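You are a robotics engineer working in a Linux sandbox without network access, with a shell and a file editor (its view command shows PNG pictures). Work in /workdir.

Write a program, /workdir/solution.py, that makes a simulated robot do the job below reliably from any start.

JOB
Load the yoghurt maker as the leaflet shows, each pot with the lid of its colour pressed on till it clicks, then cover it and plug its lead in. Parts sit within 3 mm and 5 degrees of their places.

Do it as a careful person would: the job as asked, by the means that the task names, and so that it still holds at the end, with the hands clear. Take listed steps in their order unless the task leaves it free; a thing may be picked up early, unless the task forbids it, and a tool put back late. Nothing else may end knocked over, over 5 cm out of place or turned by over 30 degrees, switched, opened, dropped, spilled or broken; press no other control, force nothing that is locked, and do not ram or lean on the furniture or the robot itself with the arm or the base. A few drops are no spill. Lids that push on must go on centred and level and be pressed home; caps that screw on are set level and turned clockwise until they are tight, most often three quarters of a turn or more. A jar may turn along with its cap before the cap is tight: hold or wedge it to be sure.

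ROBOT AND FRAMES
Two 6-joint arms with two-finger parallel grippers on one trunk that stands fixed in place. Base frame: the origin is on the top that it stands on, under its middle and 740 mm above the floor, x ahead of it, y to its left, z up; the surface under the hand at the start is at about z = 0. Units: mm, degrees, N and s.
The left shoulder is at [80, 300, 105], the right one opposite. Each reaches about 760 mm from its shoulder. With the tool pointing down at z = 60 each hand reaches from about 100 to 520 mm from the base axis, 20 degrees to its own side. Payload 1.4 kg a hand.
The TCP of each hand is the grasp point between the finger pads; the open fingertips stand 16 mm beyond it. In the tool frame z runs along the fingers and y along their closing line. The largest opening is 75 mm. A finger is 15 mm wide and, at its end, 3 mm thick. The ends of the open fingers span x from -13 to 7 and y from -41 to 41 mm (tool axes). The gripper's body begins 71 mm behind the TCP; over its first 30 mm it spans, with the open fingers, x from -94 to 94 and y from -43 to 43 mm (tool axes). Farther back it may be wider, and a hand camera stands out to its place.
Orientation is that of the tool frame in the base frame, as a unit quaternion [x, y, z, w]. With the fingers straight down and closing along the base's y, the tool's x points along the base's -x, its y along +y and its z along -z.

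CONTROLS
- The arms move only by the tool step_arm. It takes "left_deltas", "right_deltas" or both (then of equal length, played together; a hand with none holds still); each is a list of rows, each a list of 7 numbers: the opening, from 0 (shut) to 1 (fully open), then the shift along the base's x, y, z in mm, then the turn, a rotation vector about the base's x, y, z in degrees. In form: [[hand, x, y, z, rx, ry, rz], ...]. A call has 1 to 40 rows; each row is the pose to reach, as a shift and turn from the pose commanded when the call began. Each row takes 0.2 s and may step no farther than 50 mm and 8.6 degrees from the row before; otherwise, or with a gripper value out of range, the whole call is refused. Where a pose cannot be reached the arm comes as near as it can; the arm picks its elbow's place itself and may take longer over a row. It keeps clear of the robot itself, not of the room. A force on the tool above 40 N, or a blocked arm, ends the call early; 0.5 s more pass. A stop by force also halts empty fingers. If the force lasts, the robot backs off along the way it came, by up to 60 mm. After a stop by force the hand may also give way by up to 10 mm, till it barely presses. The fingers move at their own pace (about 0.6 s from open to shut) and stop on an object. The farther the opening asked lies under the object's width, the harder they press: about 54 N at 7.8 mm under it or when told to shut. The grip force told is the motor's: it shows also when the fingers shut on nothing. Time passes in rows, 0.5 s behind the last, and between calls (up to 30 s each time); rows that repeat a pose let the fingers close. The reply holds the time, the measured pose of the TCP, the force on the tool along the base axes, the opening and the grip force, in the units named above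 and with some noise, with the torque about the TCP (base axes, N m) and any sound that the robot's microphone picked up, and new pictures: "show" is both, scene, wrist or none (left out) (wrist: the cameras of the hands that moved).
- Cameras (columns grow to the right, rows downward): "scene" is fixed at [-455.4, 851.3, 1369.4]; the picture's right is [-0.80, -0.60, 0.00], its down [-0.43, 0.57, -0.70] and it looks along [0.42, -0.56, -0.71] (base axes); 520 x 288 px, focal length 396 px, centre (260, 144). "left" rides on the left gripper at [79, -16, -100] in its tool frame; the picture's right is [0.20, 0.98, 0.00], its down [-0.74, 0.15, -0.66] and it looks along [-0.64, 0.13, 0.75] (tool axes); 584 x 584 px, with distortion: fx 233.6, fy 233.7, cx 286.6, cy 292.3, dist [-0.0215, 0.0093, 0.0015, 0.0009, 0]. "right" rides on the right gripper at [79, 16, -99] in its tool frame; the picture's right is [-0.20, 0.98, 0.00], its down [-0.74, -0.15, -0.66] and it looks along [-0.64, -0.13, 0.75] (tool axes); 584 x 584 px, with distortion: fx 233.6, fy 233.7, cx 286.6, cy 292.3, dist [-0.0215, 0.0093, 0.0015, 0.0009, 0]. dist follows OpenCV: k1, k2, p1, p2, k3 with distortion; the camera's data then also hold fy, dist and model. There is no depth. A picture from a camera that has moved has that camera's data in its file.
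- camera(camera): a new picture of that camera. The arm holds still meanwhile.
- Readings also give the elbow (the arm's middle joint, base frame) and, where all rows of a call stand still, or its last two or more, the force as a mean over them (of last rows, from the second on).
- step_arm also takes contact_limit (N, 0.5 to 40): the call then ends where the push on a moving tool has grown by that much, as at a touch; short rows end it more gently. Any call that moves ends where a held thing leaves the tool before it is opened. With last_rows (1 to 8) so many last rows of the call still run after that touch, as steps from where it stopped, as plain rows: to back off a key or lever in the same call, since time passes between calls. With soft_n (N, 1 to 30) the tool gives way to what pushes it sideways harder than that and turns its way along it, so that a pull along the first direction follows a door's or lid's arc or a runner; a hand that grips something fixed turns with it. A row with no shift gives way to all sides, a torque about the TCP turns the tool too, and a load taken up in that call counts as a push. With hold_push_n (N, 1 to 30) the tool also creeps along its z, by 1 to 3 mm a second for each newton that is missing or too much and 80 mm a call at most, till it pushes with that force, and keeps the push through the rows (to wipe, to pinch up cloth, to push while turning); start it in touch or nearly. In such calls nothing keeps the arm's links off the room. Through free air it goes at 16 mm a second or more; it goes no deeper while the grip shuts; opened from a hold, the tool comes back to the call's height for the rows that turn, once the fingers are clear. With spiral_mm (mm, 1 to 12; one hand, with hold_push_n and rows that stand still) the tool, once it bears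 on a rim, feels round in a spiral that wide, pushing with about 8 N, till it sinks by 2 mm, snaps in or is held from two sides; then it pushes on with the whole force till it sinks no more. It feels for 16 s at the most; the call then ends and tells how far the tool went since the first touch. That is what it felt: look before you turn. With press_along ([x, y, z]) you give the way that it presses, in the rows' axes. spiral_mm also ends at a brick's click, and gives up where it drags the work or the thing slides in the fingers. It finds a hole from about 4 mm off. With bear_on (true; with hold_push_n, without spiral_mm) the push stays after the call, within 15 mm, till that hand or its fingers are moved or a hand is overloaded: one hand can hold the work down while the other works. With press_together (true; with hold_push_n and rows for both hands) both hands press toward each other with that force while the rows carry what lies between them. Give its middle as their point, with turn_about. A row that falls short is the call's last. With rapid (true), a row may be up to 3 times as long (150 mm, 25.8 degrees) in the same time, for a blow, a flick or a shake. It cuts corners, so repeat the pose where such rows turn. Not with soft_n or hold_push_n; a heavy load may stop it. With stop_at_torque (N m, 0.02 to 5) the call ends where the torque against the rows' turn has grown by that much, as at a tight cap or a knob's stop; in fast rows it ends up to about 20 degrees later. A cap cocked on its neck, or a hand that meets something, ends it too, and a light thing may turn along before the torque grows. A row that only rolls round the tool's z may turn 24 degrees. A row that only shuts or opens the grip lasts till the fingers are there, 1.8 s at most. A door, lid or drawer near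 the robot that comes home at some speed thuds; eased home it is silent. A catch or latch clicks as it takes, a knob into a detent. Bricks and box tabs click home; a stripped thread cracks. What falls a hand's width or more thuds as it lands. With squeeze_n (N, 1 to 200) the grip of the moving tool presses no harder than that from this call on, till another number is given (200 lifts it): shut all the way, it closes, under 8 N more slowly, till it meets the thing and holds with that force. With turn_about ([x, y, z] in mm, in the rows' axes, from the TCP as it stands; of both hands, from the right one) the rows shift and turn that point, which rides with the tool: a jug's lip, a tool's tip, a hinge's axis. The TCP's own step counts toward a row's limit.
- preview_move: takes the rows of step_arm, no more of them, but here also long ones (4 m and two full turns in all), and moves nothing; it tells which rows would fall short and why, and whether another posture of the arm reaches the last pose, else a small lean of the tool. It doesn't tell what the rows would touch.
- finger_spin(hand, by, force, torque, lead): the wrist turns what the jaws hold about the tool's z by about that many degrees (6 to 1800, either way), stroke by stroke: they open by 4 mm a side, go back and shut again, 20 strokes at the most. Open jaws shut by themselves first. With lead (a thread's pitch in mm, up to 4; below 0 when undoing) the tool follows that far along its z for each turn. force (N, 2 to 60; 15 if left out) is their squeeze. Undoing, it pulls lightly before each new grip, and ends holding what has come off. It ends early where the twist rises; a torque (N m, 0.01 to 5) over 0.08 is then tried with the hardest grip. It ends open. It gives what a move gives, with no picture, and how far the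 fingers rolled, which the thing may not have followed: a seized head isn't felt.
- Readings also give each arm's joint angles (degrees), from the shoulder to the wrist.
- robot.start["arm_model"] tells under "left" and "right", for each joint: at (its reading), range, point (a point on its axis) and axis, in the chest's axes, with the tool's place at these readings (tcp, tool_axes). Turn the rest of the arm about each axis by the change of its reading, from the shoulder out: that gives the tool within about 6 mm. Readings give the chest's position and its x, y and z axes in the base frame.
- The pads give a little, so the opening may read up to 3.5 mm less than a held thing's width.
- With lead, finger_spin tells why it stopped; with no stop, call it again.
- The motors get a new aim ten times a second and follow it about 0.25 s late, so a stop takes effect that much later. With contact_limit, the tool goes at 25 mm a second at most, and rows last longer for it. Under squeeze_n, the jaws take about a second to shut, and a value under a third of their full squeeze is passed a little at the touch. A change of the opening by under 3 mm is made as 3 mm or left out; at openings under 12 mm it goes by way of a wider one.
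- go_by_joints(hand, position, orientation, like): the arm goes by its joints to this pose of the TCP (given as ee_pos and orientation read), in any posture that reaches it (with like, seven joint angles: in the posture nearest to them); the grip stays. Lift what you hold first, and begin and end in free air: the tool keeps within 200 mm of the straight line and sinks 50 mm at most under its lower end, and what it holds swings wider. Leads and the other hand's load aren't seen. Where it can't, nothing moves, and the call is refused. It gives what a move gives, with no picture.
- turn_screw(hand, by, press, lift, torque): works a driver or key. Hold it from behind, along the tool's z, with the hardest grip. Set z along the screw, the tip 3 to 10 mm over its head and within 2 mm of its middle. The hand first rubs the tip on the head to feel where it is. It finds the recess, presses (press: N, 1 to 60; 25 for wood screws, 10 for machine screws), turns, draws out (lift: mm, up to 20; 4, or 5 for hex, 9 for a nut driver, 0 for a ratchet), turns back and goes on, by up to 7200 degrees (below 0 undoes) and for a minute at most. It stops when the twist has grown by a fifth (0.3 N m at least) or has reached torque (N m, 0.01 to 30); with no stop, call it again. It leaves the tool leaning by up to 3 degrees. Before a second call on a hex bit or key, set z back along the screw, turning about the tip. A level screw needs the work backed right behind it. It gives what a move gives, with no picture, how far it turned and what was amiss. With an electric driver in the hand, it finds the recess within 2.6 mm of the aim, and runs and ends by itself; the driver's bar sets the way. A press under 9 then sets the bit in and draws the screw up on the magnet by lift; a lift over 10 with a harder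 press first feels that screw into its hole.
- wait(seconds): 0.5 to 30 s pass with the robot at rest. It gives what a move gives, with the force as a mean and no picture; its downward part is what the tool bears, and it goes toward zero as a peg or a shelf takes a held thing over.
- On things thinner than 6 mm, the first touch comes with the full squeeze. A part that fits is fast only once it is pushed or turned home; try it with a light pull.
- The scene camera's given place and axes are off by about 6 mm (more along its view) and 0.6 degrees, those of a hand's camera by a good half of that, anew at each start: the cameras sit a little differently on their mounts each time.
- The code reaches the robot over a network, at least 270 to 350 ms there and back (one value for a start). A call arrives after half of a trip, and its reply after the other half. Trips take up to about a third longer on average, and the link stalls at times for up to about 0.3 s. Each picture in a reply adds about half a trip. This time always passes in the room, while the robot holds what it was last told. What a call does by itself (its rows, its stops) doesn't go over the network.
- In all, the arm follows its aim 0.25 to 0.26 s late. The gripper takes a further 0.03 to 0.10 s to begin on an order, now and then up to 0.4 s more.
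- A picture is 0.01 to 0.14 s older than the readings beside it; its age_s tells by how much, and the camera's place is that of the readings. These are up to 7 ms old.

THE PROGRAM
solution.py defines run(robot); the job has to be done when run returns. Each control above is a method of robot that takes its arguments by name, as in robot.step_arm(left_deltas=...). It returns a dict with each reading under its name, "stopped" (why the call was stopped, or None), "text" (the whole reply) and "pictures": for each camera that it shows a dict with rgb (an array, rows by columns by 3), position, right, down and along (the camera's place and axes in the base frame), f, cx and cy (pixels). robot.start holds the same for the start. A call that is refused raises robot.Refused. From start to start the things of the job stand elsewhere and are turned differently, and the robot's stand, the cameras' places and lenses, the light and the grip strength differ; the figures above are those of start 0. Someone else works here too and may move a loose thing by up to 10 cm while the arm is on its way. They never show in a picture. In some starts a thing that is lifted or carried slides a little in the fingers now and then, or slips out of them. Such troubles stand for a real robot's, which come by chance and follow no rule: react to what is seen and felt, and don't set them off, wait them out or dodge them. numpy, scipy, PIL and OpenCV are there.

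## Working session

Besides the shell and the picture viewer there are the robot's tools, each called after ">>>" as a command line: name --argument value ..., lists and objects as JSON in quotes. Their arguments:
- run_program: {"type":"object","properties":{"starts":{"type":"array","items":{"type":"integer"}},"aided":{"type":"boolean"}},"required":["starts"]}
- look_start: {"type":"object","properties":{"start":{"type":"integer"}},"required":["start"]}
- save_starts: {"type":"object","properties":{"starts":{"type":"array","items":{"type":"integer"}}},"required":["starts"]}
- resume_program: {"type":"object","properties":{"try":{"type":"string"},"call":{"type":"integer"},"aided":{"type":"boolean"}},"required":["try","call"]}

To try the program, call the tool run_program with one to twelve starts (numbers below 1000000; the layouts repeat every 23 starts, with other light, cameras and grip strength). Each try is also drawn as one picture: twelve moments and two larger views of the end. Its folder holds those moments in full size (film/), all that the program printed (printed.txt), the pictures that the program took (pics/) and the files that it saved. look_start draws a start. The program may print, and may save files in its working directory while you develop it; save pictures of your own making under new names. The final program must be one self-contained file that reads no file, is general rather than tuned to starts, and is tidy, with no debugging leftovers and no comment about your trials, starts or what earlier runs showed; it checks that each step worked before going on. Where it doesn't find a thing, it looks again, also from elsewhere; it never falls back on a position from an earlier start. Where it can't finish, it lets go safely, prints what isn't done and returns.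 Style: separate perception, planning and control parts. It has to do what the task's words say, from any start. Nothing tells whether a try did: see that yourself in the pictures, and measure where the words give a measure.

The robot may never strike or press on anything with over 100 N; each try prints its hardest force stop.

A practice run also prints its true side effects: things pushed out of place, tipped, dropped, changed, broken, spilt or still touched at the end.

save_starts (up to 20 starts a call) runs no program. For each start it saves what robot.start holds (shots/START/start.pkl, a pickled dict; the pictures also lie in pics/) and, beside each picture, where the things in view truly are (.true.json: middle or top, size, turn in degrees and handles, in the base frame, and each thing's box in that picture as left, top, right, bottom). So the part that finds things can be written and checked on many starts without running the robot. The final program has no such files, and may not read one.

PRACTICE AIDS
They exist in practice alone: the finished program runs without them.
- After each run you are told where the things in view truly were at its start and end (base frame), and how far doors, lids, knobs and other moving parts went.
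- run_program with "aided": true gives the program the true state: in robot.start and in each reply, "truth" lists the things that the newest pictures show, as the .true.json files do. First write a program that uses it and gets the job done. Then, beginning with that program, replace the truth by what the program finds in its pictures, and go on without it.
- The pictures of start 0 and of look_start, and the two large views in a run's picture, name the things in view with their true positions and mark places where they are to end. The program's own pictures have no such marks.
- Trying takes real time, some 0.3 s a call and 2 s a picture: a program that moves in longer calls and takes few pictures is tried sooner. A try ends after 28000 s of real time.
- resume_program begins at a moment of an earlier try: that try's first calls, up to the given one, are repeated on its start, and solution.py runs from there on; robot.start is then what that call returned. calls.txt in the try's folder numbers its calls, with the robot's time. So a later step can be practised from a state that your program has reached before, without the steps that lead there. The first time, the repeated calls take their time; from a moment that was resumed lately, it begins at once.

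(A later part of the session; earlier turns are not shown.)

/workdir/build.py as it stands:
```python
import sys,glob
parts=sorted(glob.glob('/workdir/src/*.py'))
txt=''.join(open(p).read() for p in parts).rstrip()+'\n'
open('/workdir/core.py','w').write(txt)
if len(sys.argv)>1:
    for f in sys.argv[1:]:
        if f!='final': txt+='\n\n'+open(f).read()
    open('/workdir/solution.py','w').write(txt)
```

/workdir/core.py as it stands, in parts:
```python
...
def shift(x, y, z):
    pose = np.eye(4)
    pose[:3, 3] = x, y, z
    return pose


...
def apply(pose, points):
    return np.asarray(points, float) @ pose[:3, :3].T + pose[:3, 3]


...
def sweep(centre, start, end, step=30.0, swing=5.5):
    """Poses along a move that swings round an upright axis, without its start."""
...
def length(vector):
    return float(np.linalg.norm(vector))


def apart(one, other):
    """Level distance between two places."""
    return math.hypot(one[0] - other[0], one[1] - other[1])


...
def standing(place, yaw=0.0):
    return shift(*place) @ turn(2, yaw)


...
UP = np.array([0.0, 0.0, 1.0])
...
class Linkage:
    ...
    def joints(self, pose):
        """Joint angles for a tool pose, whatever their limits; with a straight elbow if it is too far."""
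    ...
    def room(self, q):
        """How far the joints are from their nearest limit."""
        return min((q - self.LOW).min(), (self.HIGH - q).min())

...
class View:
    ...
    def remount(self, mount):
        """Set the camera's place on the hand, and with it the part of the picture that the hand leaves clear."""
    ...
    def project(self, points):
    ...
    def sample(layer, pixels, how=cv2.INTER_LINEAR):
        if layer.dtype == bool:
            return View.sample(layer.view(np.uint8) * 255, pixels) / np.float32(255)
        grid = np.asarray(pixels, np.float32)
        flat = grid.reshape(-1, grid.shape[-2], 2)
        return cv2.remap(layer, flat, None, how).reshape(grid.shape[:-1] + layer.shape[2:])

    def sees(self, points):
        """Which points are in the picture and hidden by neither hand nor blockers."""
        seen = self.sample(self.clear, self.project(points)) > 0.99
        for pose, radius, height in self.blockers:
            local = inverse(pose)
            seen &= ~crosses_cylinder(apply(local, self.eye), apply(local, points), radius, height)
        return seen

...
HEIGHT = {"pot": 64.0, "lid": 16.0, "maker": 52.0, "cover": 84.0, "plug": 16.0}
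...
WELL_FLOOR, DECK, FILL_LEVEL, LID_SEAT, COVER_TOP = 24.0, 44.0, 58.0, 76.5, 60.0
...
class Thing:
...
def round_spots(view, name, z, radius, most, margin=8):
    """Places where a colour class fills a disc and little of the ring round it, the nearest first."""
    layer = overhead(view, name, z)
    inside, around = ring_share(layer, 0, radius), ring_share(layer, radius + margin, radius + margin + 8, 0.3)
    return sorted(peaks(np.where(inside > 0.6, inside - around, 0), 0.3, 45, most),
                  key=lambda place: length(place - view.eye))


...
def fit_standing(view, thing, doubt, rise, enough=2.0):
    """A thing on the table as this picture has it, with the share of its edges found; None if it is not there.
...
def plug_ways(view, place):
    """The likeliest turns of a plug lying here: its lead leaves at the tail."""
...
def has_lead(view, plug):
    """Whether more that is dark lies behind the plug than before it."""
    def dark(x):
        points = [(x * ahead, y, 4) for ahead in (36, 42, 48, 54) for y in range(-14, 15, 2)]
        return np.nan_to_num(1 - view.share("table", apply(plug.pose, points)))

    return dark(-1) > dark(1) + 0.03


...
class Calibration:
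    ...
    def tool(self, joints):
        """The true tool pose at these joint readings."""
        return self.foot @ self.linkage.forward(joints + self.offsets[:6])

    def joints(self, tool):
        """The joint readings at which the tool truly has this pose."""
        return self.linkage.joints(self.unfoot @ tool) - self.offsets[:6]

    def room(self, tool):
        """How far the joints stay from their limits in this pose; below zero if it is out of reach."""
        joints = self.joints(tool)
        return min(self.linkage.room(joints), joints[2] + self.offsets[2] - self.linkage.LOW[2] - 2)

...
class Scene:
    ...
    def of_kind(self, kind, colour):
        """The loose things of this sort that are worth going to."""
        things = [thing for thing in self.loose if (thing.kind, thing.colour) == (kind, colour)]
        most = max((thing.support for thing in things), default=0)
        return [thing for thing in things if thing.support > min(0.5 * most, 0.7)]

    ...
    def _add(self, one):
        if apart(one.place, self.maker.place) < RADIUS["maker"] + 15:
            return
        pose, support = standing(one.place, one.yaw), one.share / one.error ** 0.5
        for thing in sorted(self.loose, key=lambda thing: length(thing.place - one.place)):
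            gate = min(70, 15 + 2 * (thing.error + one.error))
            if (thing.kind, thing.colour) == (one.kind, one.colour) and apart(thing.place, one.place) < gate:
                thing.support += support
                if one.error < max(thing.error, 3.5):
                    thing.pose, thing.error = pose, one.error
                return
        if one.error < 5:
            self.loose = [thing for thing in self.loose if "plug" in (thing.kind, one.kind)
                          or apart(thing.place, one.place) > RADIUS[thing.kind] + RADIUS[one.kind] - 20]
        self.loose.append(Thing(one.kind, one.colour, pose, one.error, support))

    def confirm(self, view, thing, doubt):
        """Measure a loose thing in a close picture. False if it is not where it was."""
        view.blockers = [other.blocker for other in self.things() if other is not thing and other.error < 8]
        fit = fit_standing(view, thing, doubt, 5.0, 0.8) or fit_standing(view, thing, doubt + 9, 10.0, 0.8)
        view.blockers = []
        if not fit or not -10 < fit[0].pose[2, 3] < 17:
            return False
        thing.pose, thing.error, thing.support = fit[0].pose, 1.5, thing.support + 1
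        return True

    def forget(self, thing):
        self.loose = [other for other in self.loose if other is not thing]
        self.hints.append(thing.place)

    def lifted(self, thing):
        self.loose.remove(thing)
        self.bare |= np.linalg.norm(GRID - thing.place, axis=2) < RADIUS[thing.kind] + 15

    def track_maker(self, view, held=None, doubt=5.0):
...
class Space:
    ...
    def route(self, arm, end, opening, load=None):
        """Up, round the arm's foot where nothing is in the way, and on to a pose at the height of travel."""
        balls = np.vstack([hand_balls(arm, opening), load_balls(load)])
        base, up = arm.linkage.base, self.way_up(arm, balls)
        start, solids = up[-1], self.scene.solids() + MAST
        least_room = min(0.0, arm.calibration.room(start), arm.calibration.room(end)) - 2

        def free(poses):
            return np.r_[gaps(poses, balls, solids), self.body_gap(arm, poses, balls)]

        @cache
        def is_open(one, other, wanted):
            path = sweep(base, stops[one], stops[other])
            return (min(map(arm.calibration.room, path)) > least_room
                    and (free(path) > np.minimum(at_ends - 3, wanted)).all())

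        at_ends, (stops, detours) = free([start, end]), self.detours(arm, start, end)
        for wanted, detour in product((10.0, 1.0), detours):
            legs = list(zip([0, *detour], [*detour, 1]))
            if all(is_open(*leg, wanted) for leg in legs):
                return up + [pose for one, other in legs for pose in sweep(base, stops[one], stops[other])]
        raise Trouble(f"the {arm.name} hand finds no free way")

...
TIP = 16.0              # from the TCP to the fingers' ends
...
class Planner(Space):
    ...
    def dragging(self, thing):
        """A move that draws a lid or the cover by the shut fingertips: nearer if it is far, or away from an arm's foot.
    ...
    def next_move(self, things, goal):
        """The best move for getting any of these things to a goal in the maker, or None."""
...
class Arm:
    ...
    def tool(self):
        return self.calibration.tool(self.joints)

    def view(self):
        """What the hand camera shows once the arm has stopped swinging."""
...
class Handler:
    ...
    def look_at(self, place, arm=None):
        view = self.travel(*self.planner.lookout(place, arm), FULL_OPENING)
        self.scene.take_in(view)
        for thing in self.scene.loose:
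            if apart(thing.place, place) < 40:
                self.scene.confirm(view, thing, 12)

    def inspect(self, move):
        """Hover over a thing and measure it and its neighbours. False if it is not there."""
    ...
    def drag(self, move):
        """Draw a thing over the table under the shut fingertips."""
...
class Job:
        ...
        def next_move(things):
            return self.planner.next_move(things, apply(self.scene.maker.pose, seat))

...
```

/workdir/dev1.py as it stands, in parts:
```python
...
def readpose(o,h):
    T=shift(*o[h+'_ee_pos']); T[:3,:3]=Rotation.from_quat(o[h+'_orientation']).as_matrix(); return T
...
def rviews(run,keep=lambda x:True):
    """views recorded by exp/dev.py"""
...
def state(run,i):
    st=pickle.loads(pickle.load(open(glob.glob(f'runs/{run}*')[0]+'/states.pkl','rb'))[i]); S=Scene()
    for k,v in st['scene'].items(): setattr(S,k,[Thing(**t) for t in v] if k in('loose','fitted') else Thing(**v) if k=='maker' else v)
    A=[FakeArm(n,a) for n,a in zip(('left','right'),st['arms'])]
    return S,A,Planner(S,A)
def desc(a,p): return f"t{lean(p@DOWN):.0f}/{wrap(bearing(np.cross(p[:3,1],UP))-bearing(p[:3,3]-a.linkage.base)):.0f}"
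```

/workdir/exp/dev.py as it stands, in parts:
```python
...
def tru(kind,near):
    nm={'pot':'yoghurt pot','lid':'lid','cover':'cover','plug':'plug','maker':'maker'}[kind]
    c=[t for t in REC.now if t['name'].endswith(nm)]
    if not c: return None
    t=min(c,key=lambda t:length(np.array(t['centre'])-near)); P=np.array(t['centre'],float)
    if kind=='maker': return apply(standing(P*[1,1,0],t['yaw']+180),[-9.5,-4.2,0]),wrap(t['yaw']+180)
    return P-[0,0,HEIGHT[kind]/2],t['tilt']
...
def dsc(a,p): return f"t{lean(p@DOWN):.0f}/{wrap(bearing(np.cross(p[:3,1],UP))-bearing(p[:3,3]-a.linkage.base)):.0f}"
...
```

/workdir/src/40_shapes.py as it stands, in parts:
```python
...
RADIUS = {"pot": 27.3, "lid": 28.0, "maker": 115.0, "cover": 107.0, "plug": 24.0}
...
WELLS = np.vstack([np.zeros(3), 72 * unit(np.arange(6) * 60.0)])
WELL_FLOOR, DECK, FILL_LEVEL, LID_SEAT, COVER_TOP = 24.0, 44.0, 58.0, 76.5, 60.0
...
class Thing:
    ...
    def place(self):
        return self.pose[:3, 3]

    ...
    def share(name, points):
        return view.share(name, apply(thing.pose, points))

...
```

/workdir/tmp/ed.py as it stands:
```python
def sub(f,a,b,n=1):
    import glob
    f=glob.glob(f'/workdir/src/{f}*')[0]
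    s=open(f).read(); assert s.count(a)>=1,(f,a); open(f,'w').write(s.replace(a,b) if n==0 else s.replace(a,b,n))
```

```bash
cd /workdir && cat > tmp/r4.py <<'E'
from dev1 import *
import itertools
def newlead(v,plug):
    def dark(x):
        P=apply(plug.pose,np.array([[(x*a,y,4) for y in range(-14,15,2)] for a in (36,42,48,54)],float))
        g=v.sample(v.image[...,1].copy(),v.project(P))
        return float(np.mean(np.clip(1-g.min(1)/g.mean(1),0,1)))
    return dark(-1),dark(1)
for d in sorted(glob.glob('runs/052_*'))+sorted(glob.glob('runs/042_*')):
    run=d[5:]
    V=rviews(run,lambda x:x['n']<=30)
    S,A,P=state(run,1); log=dict(pickle.load(open(d+'/views.pkl','rb'))[1])
    tp=[t for v in V.values() for t in v.truth if t['name'].endswith('plug')]
    out=[];fal=[]
    for n,v in V.items():
        a=A[v.arm=='right']; v.tool=a.calibration.tool(a.linkage.joints(readpose(log[n],v.arm))); v.remount(a.calibration.mount)
        v.blockers=[S.maker.blocker]
        for p in round_spots(v,'dark',10,9,4,22):
            rise=1.5+math.radians(.7)*length(p-v.eye)
            fits=[f for f in (fit_standing(v,Thing('plug','dark',standing(p,yaw)),rise+8,rise) for yaw in plug_ways(v,p)) if f]
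            true=tp and apart(p,np.array(tp[0]['centre']))<45
            for k,(f,sh) in enumerate(sorted(fits,key=lambda f:-f[1])):
                b,fr=newlead(v,f)
                (out if true else fal).append(f'{"  R" if k else "|"}{sh:.2f} {"YN"[not has_lead(v,f)]} {b:.2f}/{fr:.2f}')
    print(run,' '.join(out)); 
    if fal: print('      FALSE',' '.join(fal))
E
./py tmp/r4.py
```

```text
052_start46 |1.00 N 0.37/0.02   R0.76 N 0.01/0.40 |0.98 N 0.40/0.01   R0.87 N 0.01/0.41 |0.96 Y 0.60/0.02   R0.72 N 0.02/0.60 |0.98 N 0.57/0.02   R0.83 N 0.02/0.59 |1.00 N 0.52/0.04   R0.75 N 0.04/0.51 |0.96 Y 0.66/0.03   R0.74 N 0.03/0.65 |0.98 N 0.58/0.03   R0.80 N 0.03/0.58 |0.90 N 0.56/0.05 |0.96 N 0.61/0.12   R0.67 N 0.06/0.60
      FALSE |0.70 N 0.47/0.26
052_start48 
      FALSE |0.98 Y 0.64/0.02   R0.70 N 0.02/0.63 |0.98 N 0.57/0.02   R0.76 N 0.02/0.56 |1.00 N 0.17/0.03   R0.82 N 0.03/0.18 |0.96 Y 0.65/0.03   R0.76 N 0.04/0.65 |1.00 Y 0.57/0.03   R0.83 N 0.03/0.56
052_start52 |1.00 N 0.56/0.02   R0.82 N 0.02/0.57 |0.96 Y 0.62/nan   R0.68 N nan/0.63 |0.96 N 0.58/0.03   R0.80 N 0.03/0.59 |1.00 N 0.48/0.03   R0.82 N 0.03/0.48 |0.96 Y 0.63/0.03   R0.72 N 0.03/0.63 |0.98 N 0.58/0.03   R0.83 N 0.03/0.59
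      FALSE |0.72 N 0.15/0.21   R0.67 Y 0.35/0.18
052_start53 |0.96 N 0.53/0.02   R0.69 N 0.02/0.53 |1.00 N 0.43/0.03   R0.78 N 0.03/0.43 |0.98 N 0.52/0.76   R0.77 N 0.76/0.53 |1.00 N 0.43/0.02   R0.72 N 0.02/0.44
      FALSE |0.64 Y 0.38/0.04
052_start54 |0.98 N 0.34/0.01   R0.81 N 0.01/0.34 |0.98 N 0.37/0.02 |0.96 Y 0.60/0.02   R0.68 N 0.02/0.62 |0.98 Y 0.56/0.01   R0.76 N 0.01/0.56 |1.00 N 0.45/0.02   R0.81 N 0.02/0.44 |0.96 Y 0.63/0.03   R0.74 N 0.03/0.63 |0.98 Y 0.57/0.01   R0.76 N 0.01/0.58
052_start58 |0.96 Y 0.62/0.02   R0.78 N 0.02/0.60 |0.96 Y 0.68/0.02   R0.71 N 0.02/0.68 |0.96 Y 0.64/0.02   R0.75 N 0.02/0.63 |0.82 Y 0.63/0.03   R0.64 N 0.02/0.64 |0.94 Y 0.65/0.02   R0.71 N 0.02/0.63
052_start59 |0.96 N 0.62/0.03   R0.71 N 0.03/0.63 |0.98 N 0.51/0.02   R0.76 N 0.02/0.52 |0.69 N 0.61/nan |1.00 N 0.51/0.02   R0.74 N 0.02/0.52 |0.98 N 0.51/0.02   R0.79 N 0.02/0.49 |0.92 Y 0.69/0.01   R0.72 N 0.02/0.68
052_start60 
      FALSE |0.96 N 0.58/0.07   R0.71 N 0.07/0.58 |1.00 N 0.40/0.06   R0.74 N 0.05/0.41 |1.00 N 0.49/0.29   R0.72 N 0.29/0.50 |1.00 N 0.58/0.82   R0.74 N 0.77/0.59 |0.98 N 0.45/0.05   R0.79 N 0.05/0.46 |0.94 Y 0.60/nan   R0.65 N nan/0.61 |0.94 Y 0.60/0.06   R0.72 N 0.06/0.60 |1.00 N 0.03/0.06   R0.65 N 0.05/0.05
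052_start67 |0.95 N 0.56/0.03   R0.80 N 0.02/0.55 |0.98 N 0.44/0.02   R0.87 N 0.03/0.44 |0.98 N 0.55/1.00   R0.76 N 1.00/0.55 |0.89 N 0.02/0.48 |0.91 Y 0.65/nan   R0.73 N nan/0.66 |0.96 Y 0.65/0.03   R0.67 N 0.03/0.65
042_start0 
      FALSE |1.00 N 0.34/0.01   R0.83 N 0.01/0.35 |0.96 N 0.37/0.02 |0.96 Y 0.59/0.03   R0.74 N 0.02/0.60 |1.00 N 0.57/0.02   R0.83 N 0.02/0.55 |1.00 N 0.50/0.02   R0.78 N 0.02/0.50 |0.96 Y 0.63/0.03   R0.78 N 0.03/0.64 |1.00 N 0.56/0.03   R0.78 N 0.03/0.57 |0.81 N 1.00/1.00   R0.70 N 1.00/nan |0.71 N 0.57/0.04 |0.95 Y 0.72/0.09   R0.78 N 0.16/0.71
042_start10 |0.96 N 0.60/nan   R0.68 N nan/0.61 |0.98 N 0.59/0.02   R0.83 N 0.02/0.59 |1.00 N 0.56/0.03   R0.80 N 0.03/0.57 |0.96 Y 0.66/0.02   R0.65 N 0.03/0.66 |0.98 N 0.56/0.01   R0.80 N 0.01/0.57
042_start13 |0.96 Y 0.61/0.04   R0.76 N 0.03/0.60 |1.00 N 0.42/0.02   R0.83 N 0.02/0.42 |0.88 N 0.53/nan   R0.65 N nan/0.56 |0.96 N 0.43/0.03   R0.83 N 0.03/0.45 |0.96 Y 0.57/0.01   R0.74 N 0.01/0.57
042_start20 
      FALSE |1.00 N 0.51/0.02   R0.76 N 0.02/0.51 |0.98 N 0.54/0.02   R0.72 N 0.02/0.54 |0.77 N 0.59/0.84 |0.77 Y 0.61/0.17 |0.96 N 0.59/nan   R0.74 N nan/0.59 |1.00 N 0.49/0.02   R0.80 N 0.02/0.50 |1.00 N 0.20/0.03   R0.77 N 0.03/0.20 |0.96 Y 0.63/0.02   R0.72 N 0.02/0.64 |1.00 N 0.54/0.02   R0.83 N 0.02/0.54 |0.68 N 1.00/0.15   R0.64 Y 0.21/1.00
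042_start21 |0.95 N 0.59/0.03   R0.79 N 0.04/0.60 |0.98 N 0.47/0.03   R0.81 N 0.03/0.48 |0.98 N 0.59/nan   R0.76 N nan/0.59 |0.98 N 0.51/0.02   R0.78 N 0.02/0.52 |0.90 Y 0.67/nan   R0.71 N nan/0.68 |0.96 Y 0.65/0.03   R0.70 N 0.03/0.65
      FALSE |0.70 Y 1.00/0.60
042_start22 |0.95 Y 0.64/0.04   R0.76 N 0.04/0.65 |1.00 N 0.52/0.03   R0.78 N 0.03/0.51 |0.96 N 0.55/0.03   R0.72 N 0.03/0.55 |0.98 N 0.64/0.03   R0.73 N 0.03/0.65 |0.98 N 0.52/0.03   R0.76 N 0.03/0.54 |1.00 Y 0.63/0.04   R0.70 N 0.04/0.64
      FALSE |0.70 Y 0.62/1.00
042_start7 |0.93 N 0.54/0.03   R0.69 N 0.03/0.55 |1.00 N 0.45/0.02   R0.76 N 0.02/0.45 |0.96 N 0.56/1.00   R0.72 N 1.00/0.55 |0.96 N 0.48/0.02   R0.74 N 0.02/0.49 |0.94 Y 0.62/nan   R0.70 N nan/0.63 |0.96 Y 0.61/0.02   R0.70 N 0.02/0.62
      FALSE |0.68 N 1.00/1.00
042_start8 |1.00 N 0.52/0.01   R0.74 N 0.01/0.52 |1.00 N 0.48/0.02   R0.82 N 0.02/0.50 |0.96 Y 0.61/0.02   R0.68 N 0.02/0.62 |1.00 Y 0.56/0.02   R0.80 N 0.02/0.56 |1.00 N 0.34/0.03   R0.80 N 0.03/0.36 |0.96 Y 0.64/0.03   R0.70 N 0.03/0.65 |0.98 N 0.55/0.02   R0.80 N 0.02/0.57
042_start9 
      FALSE |0.95 Y 0.65/0.03   R0.72 N 0.03/0.63 |0.98 N 0.52/0.03   R0.76 N 0.03/0.53 |0.96 N 0.56/0.02   R0.76 N 0.02/0.57 |0.95 N 0.67/0.03   R0.76 N 0.03/0.65 |1.00 N 0.56/0.03   R0.73 N 0.03/0.56 |0.98 Y 0.64/0.03   R0.78 N 0.03/0.64/workdir/tmp/r4.py:7: RuntimeWarning: invalid value encountered in divide
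  return float(np.mean(np.clip(1-g.min(1)/g.mean(1),0,1)))
```

```bash
cd /workdir && PYTHONPATH=tmp python3 - <<'E'
from ed import sub
sub('45','''    """Whether more that is dark lies behind the plug than before it."""
    def dark(x):
        points = [(x * ahead, y, 4) for ahead in (36, 42, 48, 54) for y in range(-14, 15, 2)]
        return np.nan_to_num(1 - view.share("table", apply(plug.pose, points)))

    return dark(-1) > dark(1) + 0.03
''','''    """Whether a dark line runs off behind the plug."""
    rows = apply(plug.pose, [[(-behind, y, 4) for y in range(-14, 15, 2)] for behind in (36, 42, 48, 54)])
    green = np.maximum(view.sample(view.image, view.project(rows))[..., 1], 1)
    return np.mean(view.sees(rows).all(1) * (1 - green.min(1) / green.mean(1))) > 0.15
''')
sub('55','''        if one.error < 5:
            self.loose = [thing for thing in self.loose if "plug" in (thing.kind, one.kind)
                          or apart(thing.place, one.place) > RADIUS[thing.kind] + RADIUS[one.kind] - 20]
        self.loose.append(Thing(one.kind, one.colour, pose, one.error, support))
''','''        self.loose.append(Thing(one.kind, one.colour, pose, one.error, support))
        if one.error < 5:
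            self._oust_others(self.loose[-1])

    def _oust_others(self, sure):
        """Strike out whatever was thought to stand where this thing surely does."""
        self.loose = [thing for thing in self.loose if thing is sure or "plug" in (thing.kind, sure.kind)
                      or apart(thing.place, sure.place) > RADIUS[thing.kind] + RADIUS[sure.kind] - 20]
''')
sub('55','''        thing.pose, thing.error, thing.support = fit[0].pose, 1.5, thing.support + 1
        return True
''','''        thing.pose, thing.error, thing.support = fit[0].pose, 1.5, thing.support + 1
        self._oust_others(thing)
        return True

    def review(self, view, place):
        """Measure what is thought to stand at a place. What does not show there loses support, and at last its entry."""
        for thing in sorted(self.loose, key=lambda thing: -thing.support):
            if thing in self.loose and apart(thing.place, place) < 40 and not self.confirm(view, thing, 12):
                thing.support -= 0.5
        self.loose = [thing for thing in self.loose if thing.support > 0]
''')
sub('75','''        for thing in self.scene.loose:
            if apart(thing.place, place) < 40:
                self.scene.confirm(view, thing, 12)
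''','''        self.scene.review(view, place)
''')
sub('60','''        least_room = min(0.0, arm.calibration.room(start), arm.calibration.room(end)) - 2
''','''        least_room = min(1.0, arm.calibration.room(start), arm.calibration.room(end)) - 1
''')
sub('60','''        def is_open(one, other, wanted):
            path = sweep(base, stops[one], stops[other])
            return (min(map(arm.calibration.room, path)) > least_room
''','''        def is_open(one, other, wanted, slack):
            path = sweep(base, stops[one], stops[other])
            return (min(map(arm.calibration.room, path)) > least_room - slack
''')
sub('60','''        for wanted, detour in product((10.0, 1.0), detours):
            legs = list(zip([0, *detour], [*detour, 1]))
            if all(is_open(*leg, wanted) for leg in legs):''','''        for demands, detour in product(((10.0, 0.0), (10.0, 2.0), (1.0, 2.0)), detours):
            legs = list(zip([0, *detour], [*detour, 1]))
            if all(is_open(*leg, *demands) for leg in legs):''')
E
grep -n "class Thing" -A14 src/40_shapes.py
cat > tmp/r5.py <<'E'
from dev1 import *
S,A,P=state('052_start46',12)
a=A[0]; a.opening=75
t=[t for t in S.of_kind('lid','purple') if t.place[1]>200][0]
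m=P.next_move([t],apply(S.maker.pose,WELLS[6]+LID_SEAT*UP)); print(m.action,m.arm.name,desc(m.arm,m.pick.pose))
t0=time.time(); path=P.route(a,m.pick.top,75); print(time.time()-t0)
for p in path: print(p[:3,3],desc(a,p),round(a.calibration.room(p),1),a.calibration.joints(p))
E
./py tmp/r5.py
```

```text
19:class Thing:
20-    kind: str
21-    colour: str
22-    pose: np.ndarray
23-    error: float = 10.0     # how far its place may be off
24-    support: float = 0.0    # how much the pictures vouch for it
25-
26-    @property
27-    def place(self):
28-        return self.pose[:3, 3]
29-
30-    @property
31-    def name(self):
32-        return f"{self.colour} {self.kind}" if self.kind in ("pot", "lid") else self.kind
33-
stage left t0/30
0.021702051162719727
[154.44 464.75 172.79] t3/-2 3.9 [-60.   -10.12 103.05  84.07  90.    -0.  ]
[154.44 464.75 172.79] t3/-2 3.9 [-60.   -10.12 103.05  84.07  90.    -0.  ]
[168.12 488.63 172.79] t3/-2 4.7 [-60.05  -4.24  97.99  83.25  90.    -0.05]
[181.81 512.51 172.79] t3/-2 4.9 [-60.09   1.71  92.21  83.08  90.    -0.09]
[195.5  536.39 172.79] t3/-2 4.4 [-60.12   7.79  85.62  83.59  89.99  -0.12]
[209.19 560.27 172.79] t3/-2 3.2 [-60.15  14.12  78.05  84.84  89.99  -0.15]
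[227.77 548.7  171.3 ] t3/-1 3.4 [-56.11  14.2   78.35  84.6   90.02   0.95]
[245.46 535.8  169.8 ] t3/0 3.6 [-52.09  14.28  78.65  84.37  90.04   2.04]
[262.17 521.65 168.31] t3/1 3.9 [-48.06  14.36  78.95  84.13  90.06   3.13]
[277.79 506.32 166.82] t3/3 4.1 [-44.04  14.43  79.25  83.9   90.07   4.21]
[292.26 489.89 165.33] t3/4 4.3 [-40.02  14.5   79.56  83.67  90.08   5.3 ]
[305.49 472.44 163.84] t3/5 4.6 [-36.    14.57  79.86  83.44  90.09   6.38]
[317.41 454.08 162.34] t2/6 4.8 [-31.98  14.64  80.16  83.22  90.09   7.46]
[327.96 434.9  160.85] t2/8 5.0 [-27.96  14.69  80.47  82.99  90.09   8.54]
[337.08 415.   159.36] t2/9 5.2 [-23.95  14.75  80.78  82.76  90.09   9.62]
[344.73 394.49 157.87] t2/10 5.5 [-19.93  14.8   81.08  82.54  90.08  10.69]
[350.86 373.47 156.38] t2/11 5.7 [-15.92  14.85  81.39  82.32  90.07  11.77]
[355.45 352.07 154.89] t2/13 5.9 [-11.9   14.89  81.7   82.09  90.06  12.84]
[358.46 330.38 153.39] t2/14 6.1 [-7.89 14.93 82.01 81.87 90.05 13.92]
[359.88 308.54 151.9 ] t2/15 6.4 [-3.88 14.96 82.33 81.65 90.04 14.99]
[359.7  286.65 150.41] t1/16 6.6 [ 0.13 14.99 82.64 81.42 90.02 16.06]
[357.93 264.83 148.92] t1/18 6.8 [ 4.14 15.01 82.96 81.2  90.   17.14]
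[354.57 243.19 147.43] t1/19 7.0 [ 8.16 15.03 83.27 80.98 89.98 18.21]
[349.65 221.86 145.93] t1/20 7.2 [12.17 15.05 83.59 80.76 89.97 19.28]
[343.18 200.95 144.44] t1/21 7.5 [16.18 15.06 83.92 80.54 89.95 20.36]
[335.2  180.56 142.95] t1/23 7.7 [20.2  15.06 84.24 80.32 89.92 21.43]
[325.76 160.81 141.46] t1/24 7.9 [24.21 15.06 84.56 80.1  89.9  22.51]
[314.9  141.8  139.97] t1/25 8.1 [28.23 15.06 84.89 79.88 89.88 23.58]
[302.68 123.63 138.48] t0/26 8.3 [32.24 15.05 85.22 79.66 89.86 24.66]
[289.18 106.41 136.98] t0/28 8.6 [36.26 15.04 85.55 79.44 89.84 25.74]
[274.45  90.21 135.49] t0/29 8.8 [40.28 15.02 85.89 79.22 89.82 26.82]
[258.58  75.13 134.  ] t0/30 9.0 [44.3  15.   86.23 79.   89.8  27.9 ]
[240.98  95.05 134.  ] t0/30 10.3 [43.96  9.07 93.43 77.73 89.8  27.56]
[223.39 114.98 134.  ] t0/30 10.9 [43.56  3.28 99.86 77.1  89.8  27.16]
[205.79 134.9  134.  ] t0/30 10.9 [ 43.08  -2.47 105.63  77.08  89.8   26.68]
[188.2  154.83 134.  ] t0/30 10.3 [ 42.49  -8.23 110.81  77.67  89.81  26.09]
[170.6  174.76 134.  ] t0/30 9.1 [ 41.75 -14.04 115.43  78.87  89.81  25.35]
[153.   194.68 134.  ] t0/30 7.3 [ 40.8  -19.92 119.48  80.69  89.82  24.39]
[135.41 214.61 134.  ] t0/30 4.8 [ 39.52 -25.87 122.98  83.16  89.83  23.12]
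```

```bash
cd /workdir
./mk 052_start67 16 17
```

```text
655 1217s STEP 16 put_cover_on () cpu106
```

>>> resume_program --try "052_start67" --call 655 --aided true

```text
start 67: the program ran to its end; ended at 1555 s after 173 calls; force stops 0; side effects: none; picture: runs/053_start67/film.png
truly, at the start (base frame, mm): yoghurt maker middle [467.0, 180.0, 26.0], turned -135.0 degrees; plain yoghurt pot middle [53.0, 83.0, 32.0], turned -61.0 degrees; damson yoghurt pot middle [271.0, -87.0, 32.0], turned -143.0 degrees; quince yoghurt pot middle [285.0, 92.0, 32.0], turned -144.0 degrees; damson yoghurt pot middle [433.0, -77.0, 32.0], turned 6.0 degrees; quince yoghurt pot middle [236.0, 235.0, 32.0], turned -4.0 degrees; damson yoghurt pot middle [358.0, -12.0, 32.0], turned -144.0 degrees; quince yoghurt pot middle [169.0, -11.0, 32.0], turned -74.0 degrees; clear cover middle [813.0, 287.0, 42.0], turned -133.0 degrees; white pot lid middle [593.0, 423.0, 8.0], turned -141.0 degrees; purple pot lid middle [698.0, 405.0, 8.0], turned -66.0 degrees; yellow pot lid middle [504.0, 452.0, 8.0], turned 144.0 degrees; purple pot lid middle [370.0, 408.0, 8.0], turned 143.0 degrees; yellow pot lid middle [142.0, -139.0, 8.0], turned -126.0 degrees; purple pot lid middle [426.0, 554.0, 8.0], turned -51.0 degrees; yellow pot lid middle [756.0, 509.0, 8.0], turned -95.0 degrees
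truly, at the end (base frame, mm): yoghurt maker middle [468.0, 165.0, 26.0], turned -106.0 degrees; plain yoghurt pot middle [469.0, 157.0, 56.0], turned 42.0 degrees; damson yoghurt pot middle [448.0, 88.0, 56.0], turned -95.0 degrees; quince yoghurt pot middle [398.0, 139.0, 56.0], turned -111.0 degrees; damson yoghurt pot middle [538.0, 175.0, 56.0], turned 36.0 degrees; quince yoghurt pot middle [519.0, 106.0, 56.0], turned -38.0 degrees; damson yoghurt pot middle [418.0, 209.0, 56.0], turned -112.0 degrees; quince yoghurt pot middle [488.0, 226.0, 56.0], turned -13.0 degrees; clear cover middle [470.0, 156.0, 86.0], turned -151.0 degrees; white pot lid middle [469.0, 157.0, 84.0], turned -174.0 degrees; purple pot lid middle [538.0, 175.0, 84.0], turned -135.0 degrees; yellow pot lid middle [398.0, 139.0, 84.0], turned 99.0 degrees; purple pot lid middle [448.0, 88.0, 84.0], turned 110.0 degrees; yellow pot lid middle [488.0, 226.0, 84.0], turned -56.0 degrees; purple pot lid middle [418.0, 209.0, 84.0], turned -100.0 degrees; yellow pot lid middle [519.0, 106.0, 84.0], turned -71.0 degrees
The maker is loaded, covered and plugged in.
calls 828 time 1554.8 cpu 15
```

```bash
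cd /workdir && ./trc 053 655 800 | grep -E "plan|confirm" | cut -c1-120; cat mk; cat > exp/dr.py <<'E'
def put_cover_on(self):
    global DRAG_FORCE
    for F in (14,3.5,20,10):
        DRAG_FORCE=F
        c=self.scene.of_kind('cover','green')[0]
        m=self.planner.dragging(c); self.handler.inspect(m); m=self.planner.dragging(c)
        a=tru('cover',c.place)[0]
        self.handler.drag(m)
        print(F,dsc(m.arm,m.pick.pose),'out',(apply(m.pick.pose,TIP*UP)-c.place)[0].round(),a,tru('cover',c.place))
Job.put_cover_on=put_cover_on
E
EXTRA=exp/dr.py ./mk 052_start67 16 17
```

```text
655 0s plan 1 drag left cover [828.6 282.3   0. ] t63/90 [748.6 284.1   0. ] 15.4
658 1228s  confirm cover True [814.  288.7   7.4] 0.80/35 ([813., 287.,   0.]), 0)
658 1228s plan 1 drag left cover [814.  288.7   7.4] t58/90 [734.  289.9   7.4] 14.9
661 1233s  confirm cover True [813.6 292.    7.8] 0.79/42 ([813., 287.,   0.]), 0)
693 1284s  confirm cover False [753.9 290.4   7.8] 0.40/23 ([792., 287.,   0.]), 0)
693 1284s plan 1 stage left cover [753.9 290.4   7.8] t60/0 [375. 390.   0.] 7.47
695 1292s  confirm cover False [753.9 290.4   7.8] 0.58/25 ([792., 287.,   0.]), 0)
695 1292s plan 1 drag left cover [813.5 288.5   0. ] t58/90 [733.5 289.7   0. ] 14.9
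699 1307s  confirm cover True [791.  287.5   8.3] 0.73/33 ([792., 287.,   0.]), 0)
699 1307s plan 1 drag left cover [791.  287.5   8.3] t52/90 [711.  288.9   8.3] 14.3
702 1312s  confirm cover True [790.2 287.4  10. ] 0.75/39 ([792., 287.,   0.]), 0)
739 1369s  confirm cover False [730.8 288.5  10. ] 0.42/24 ([771., 289.,   0.]), 0)
739 1369s plan 1 stage left cover [730.8 288.5  10. ] t60/0 [375. 390.   0.] 6.87
741 1378s  confirm cover False [730.8 288.5  10. ] 0.52/22 ([771., 289.,   0.]), 0)
741 1378s plan 1 drag left cover [790.4 290.2   0. ] t52/90 [710.4 291.3   0. ] 14.3
746 1394s  confirm cover False [790.4 290.2   0. ] 0.35/17 ([771., 289.,   0.]), 0)
746 1394s plan 0
749 1406s  confirm cover True [771.  289.7   6.4] 0.95/54 ([771., 289.,   0.]), 0)
749 1406s plan 1 stage left cover [771.  289.7   6.4] t64/0 [375. 390.   0.] 8.1
751 1415s  confirm cover True [769.1 290.5   8.8] 0.86/36 ([771., 289.,   0.]), 0)
751 1415s plan 1 stage left cover [769.1 290.5   8.8] t64/0 [375. 390.   0.] 7.93
754 1421s  confirm cover True [768.1 291.5   9.1] 0.93/39 ([771., 289.,   0.]), 0)
787 1481s plan 1 fit left cover [377.9 390.    0. ] t25/0 [467.1 163.   48.6] 1.74
789 1486s  confirm cover True [377.8 390.5   2.8] 0.89/39 ([380., 388.,   0.]), 0)
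789 1486s plan 1 fit left cover [377.8 390.5   2.8] t25/0 [467.1 163.   48.6] 1.74
792 1491s  confirm cover True [377.6 389.8   2.9] 0.89/39 ([380., 388.,   0.]), 0)
#!/bin/bash
# ./mk            -> dev build;  ./mk RUN FIRST LAST -> dev build that resumes at step FIRST
cd /workdir; python3 build.py exp/dev.py $EXTRA
if [ -n "$1" ]; then sed -i "s/^RESUME=None/RESUME=('$1',$2,${3:-99})/" solution.py; grep -m1 "STEP $2 " runs/$1/trace.txt; fi
655 1217s STEP 16 put_cover_on () cpu106
```

>>> resume_program --try "052_start67" --call 655 --aided true

```text
start 67: the program ran to its end; ended at 1524 s after 156 calls; force stops 0; side effects: none; picture: runs/054_start67/film.png
truly, at the start (base frame, mm): yoghurt maker middle [467.0, 180.0, 26.0], turned -135.0 degrees; plain yoghurt pot middle [53.0, 83.0, 32.0], turned -61.0 degrees; damson yoghurt pot middle [271.0, -87.0, 32.0], turned -143.0 degrees; quince yoghurt pot middle [285.0, 92.0, 32.0], turned -144.0 degrees; damson yoghurt pot middle [433.0, -77.0, 32.0], turned 6.0 degrees; quince yoghurt pot middle [236.0, 235.0, 32.0], turned -4.0 degrees; damson yoghurt pot middle [358.0, -12.0, 32.0], turned -144.0 degrees; quince yoghurt pot middle [169.0, -11.0, 32.0], turned -74.0 degrees; clear cover middle [813.0, 287.0, 42.0], turned -133.0 degrees; white pot lid middle [593.0, 423.0, 8.0], turned -141.0 degrees; purple pot lid middle [698.0, 405.0, 8.0], turned -66.0 degrees; yellow pot lid middle [504.0, 452.0, 8.0], turned 144.0 degrees; purple pot lid middle [370.0, 408.0, 8.0], turned 143.0 degrees; yellow pot lid middle [142.0, -139.0, 8.0], turned -126.0 degrees; purple pot lid middle [426.0, 554.0, 8.0], turned -51.0 degrees; yellow pot lid middle [756.0, 509.0, 8.0], turned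 -95.0 degrees
truly, at the end (base frame, mm): yoghurt maker middle [468.0, 165.0, 26.0], turned -106.0 degrees; plain yoghurt pot middle [469.0, 157.0, 56.0], turned 42.0 degrees; damson yoghurt pot middle [448.0, 88.0, 56.0], turned -95.0 degrees; quince yoghurt pot middle [398.0, 139.0, 56.0], turned -111.0 degrees; damson yoghurt pot middle [538.0, 175.0, 56.0], turned 36.0 degrees; quince yoghurt pot middle [519.0, 106.0, 56.0], turned -38.0 degrees; damson yoghurt pot middle [418.0, 209.0, 56.0], turned -112.0 degrees; quince yoghurt pot middle [488.0, 226.0, 56.0], turned -13.0 degrees; clear cover middle [749.0, 291.0, 42.0], turned -133.0 degrees; white pot lid middle [469.0, 157.0, 84.0], turned -174.0 degrees; purple pot lid middle [538.0, 175.0, 84.0], turned -135.0 degrees; yellow pot lid middle [398.0, 139.0, 84.0], turned 99.0 degrees; purple pot lid middle [448.0, 88.0, 84.0], turned 110.0 degrees; yellow pot lid middle [488.0, 226.0, 84.0], turned -56.0 degrees; purple pot lid middle [418.0, 209.0, 84.0], turned -100.0 degrees; yellow pot lid middle [519.0, 106.0, 84.0], turned -71.0 degrees
14 t63/90 out 26.0 [813. 287.   0.] (array([798., 288.,   0.]), 0)
3.5 t58/90 out 31.0 [798. 288.   0.] (array([788., 289.,   0.]), 0)
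20 t52/90 out -23.0 [788. 289.   0.] (array([760., 291.,   0.]), 0)
10 t45/90 out 26.0 [760. 291.   0.] (array([749., 291.,   0.]), 0)
The maker is loaded, covered and plugged in.
calls 811 time 1523.9 cpu 6
```

```bash
cd /workdir && PYTHONPATH=tmp python3 - <<'E'
from ed import sub
sub('65','''        top, outs = (HEIGHT["lid"], (36, 16, 4)) if thing.kind == "lid" else (COVER_TOP, (-34, -46, -58))
''','''        is_lid = thing.kind == "lid"
        top, outs, longest = (HEIGHT["lid"], (36, 16, 4), 80) if is_lid else (COVER_TOP, (-30, -38, -46), 56)
''')
sub('65','''else -out - 20 if 0 < out < RADIUS["lid"] else -80''','''else -out - 20 if 0 < out < RADIUS["lid"] else -longest''')
sub('75','''        thing.pose, thing.error = shift(*(0.75 * way)) @ thing.pose, 12.0
''','''        followed = 0.75 if thing.kind == "lid" else 0.45     # the tips slide on it as well
        thing.pose, thing.error = shift(*(followed * way)) @ thing.pose, 12.0
''')
E
./mk 052_start67 16 17
```

```text
655 1217s STEP 16 put_cover_on () cpu106
```

>>> resume_program --try "052_start67" --call 655 --aided true

```text
start 67: the program ran to its end; ended at 1586 s after 201 calls; force stops 0; side effects: none; picture: runs/055_start67/film.png
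truly, at the start (base frame, mm): yoghurt maker middle [467.0, 180.0, 26.0], turned -135.0 degrees; plain yoghurt pot middle [53.0, 83.0, 32.0], turned -61.0 degrees; damson yoghurt pot middle [271.0, -87.0, 32.0], turned -143.0 degrees; quince yoghurt pot middle [285.0, 92.0, 32.0], turned -144.0 degrees; damson yoghurt pot middle [433.0, -77.0, 32.0], turned 6.0 degrees; quince yoghurt pot middle [236.0, 235.0, 32.0], turned -4.0 degrees; damson yoghurt pot middle [358.0, -12.0, 32.0], turned -144.0 degrees; quince yoghurt pot middle [169.0, -11.0, 32.0], turned -74.0 degrees; clear cover middle [813.0, 287.0, 42.0], turned -133.0 degrees; white pot lid middle [593.0, 423.0, 8.0], turned -141.0 degrees; purple pot lid middle [698.0, 405.0, 8.0], turned -66.0 degrees; yellow pot lid middle [504.0, 452.0, 8.0], turned 144.0 degrees; purple pot lid middle [370.0, 408.0, 8.0], turned 143.0 degrees; yellow pot lid middle [142.0, -139.0, 8.0], turned -126.0 degrees; purple pot lid middle [426.0, 554.0, 8.0], turned -51.0 degrees; yellow pot lid middle [756.0, 509.0, 8.0], turned -95.0 degrees
truly, at the end (base frame, mm): yoghurt maker middle [468.0, 165.0, 26.0], turned -106.0 degrees; plain yoghurt pot middle [469.0, 157.0, 56.0], turned 42.0 degrees; damson yoghurt pot middle [448.0, 88.0, 56.0], turned -95.0 degrees; quince yoghurt pot middle [398.0, 139.0, 56.0], turned -111.0 degrees; damson yoghurt pot middle [538.0, 175.0, 56.0], turned 36.0 degrees; quince yoghurt pot middle [519.0, 106.0, 56.0], turned -38.0 degrees; damson yoghurt pot middle [418.0, 209.0, 56.0], turned -112.0 degrees; quince yoghurt pot middle [488.0, 226.0, 56.0], turned -13.0 degrees; clear cover middle [470.0, 156.0, 86.0], turned -152.0 degrees; white pot lid middle [469.0, 157.0, 84.0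], turned -174.0 degrees; purple pot lid middle [538.0, 175.0, 84.0], turned -135.0 degrees; yellow pot lid middle [398.0, 139.0, 84.0], turned 99.0 degrees; purple pot lid middle [448.0, 88.0, 84.0], turned 110.0 degrees; yellow pot lid middle [488.0, 226.0, 84.0], turned -56.0 degrees; purple pot lid middle [418.0, 209.0, 84.0], turned -100.0 degrees; yellow pot lid middle [519.0, 106.0, 84.0], turned -71.0 degrees
The maker is loaded, covered and plugged in.
calls 856 time 1586.2 cpu 15
```

```bash
cd /workdir && ./trc 055 655 800 | grep -E "plan|confirm|sink|TROUB" | cut -c1-120
```

```text
655 0s plan 1 drag left cover [828.6 282.3   0. ] t63/90 [772.6 283.6   0. ] 15.5
658 1228s  confirm cover True [812.7 287.5   8.9] 0.82/36 ([813., 287.,   0.]), 0)
658 1228s plan 1 drag left cover [812.7 287.5   8.9] t58/90 [756.7 288.4   8.9] 15.0
661 1233s  confirm cover True [813.1 290.1   9. ] 0.80/43 ([813., 287.,   0.]), 0)
683 1262s  sink -1.3 off [ 0.9 -0.1] F [-1.  -0.1  5.5]
695 1289s  confirm cover True [803.7 288.3   6.5] 0.93/54 ([804., 287.,   0.]), 0)
695 1289s plan 1 drag left cover [803.7 288.3   6.5] t58/90 [747.7 289.2   6.5] 14.8
698 1302s  confirm cover True [802.6 287.   10.1] 0.71/37 ([804., 287.,   0.]), 0)
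698 1302s plan 1 drag left cover [802.6 287.   10.1] t58/90 [746.7 288.   10.1] 14.8
701 1306s  confirm cover True [802.4 286.5   9.6] 0.77/41 ([804., 287.,   0.]), 0)
721 1332s  sink -2.17 off [0.6 1.3] F [0.9 0.4 7. ]
733 1360s  confirm cover True [790.4 288.7   6.7] 0.93/54 ([791., 288.,   0.]), 0)
733 1360s plan 1 drag left cover [790.4 288.7   6.7] t52/90 [734.4 289.5   6.7] 14.4
736 1372s  confirm cover True [791.3 288.6   7.2] 0.68/36 ([791., 288.,   0.]), 0)
736 1372s plan 1 drag left cover [791.3 288.6   7.2] t52/90 [735.3 289.4   7.2] 14.4
739 1378s  confirm cover True [789.9 288.    8.1] 0.74/39 ([791., 288.,   0.]), 0)
761 1407s  sink -1.21 off [-0.1  0. ] F [1.5 0.9 7.9]
773 1430s  confirm cover True [779.5 288.3   8.3] 0.95/55 ([780., 288.,   0.]), 0)
773 1430s plan 1 stage left cover [779.5 288.3   8.3] t68/0 [375. 390.   0.] 8.64
775 1440s  confirm cover True [778.  291.1   9.1] 1.00/43 ([780., 288.,   0.]), 0)
775 1440s plan 1 stage left cover [778.  291.1   9.1] t68/0 [375. 390.   0.] 8.54
779 1446s  confirm cover True [776.8 292.6   9.4] 0.88/38 ([780., 288.,   0.]), 0)
785 1454s  sink -1.91 off [-0.2  0. ] F [2.9 0.1 0.5]
```

```bash
cd /workdir && PYTHONPATH=tmp python3 - <<'E'
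from ed import sub
sub('65','''        is_lid = thing.kind == "lid"
        top, outs, longest = (HEIGHT["lid"], (36, 16, 4), 80) if is_lid else (COVER_TOP, (-30, -38, -46), 56)
''','''        top, outs = (HEIGHT["lid"], (36, 16, 4)) if thing.kind == "lid" else (COVER_TOP, (-34, -46, -58))
''')
sub('65','''else -longest''','''else -80''')
sub('75','''else 0.45 ''','''else 0.3  ''')
E
grep -n "followed" src/75_handle.py; ./mk; grep -n "^RESUME" solution.py
```

```text
147:        followed = 0.75 if thing.kind == "lid" else 0.3      # the tips slide on it as well
148:        thing.pose, thing.error = shift(*(followed * way)) @ thing.pose, 12.0
2201:RESUME=None
```

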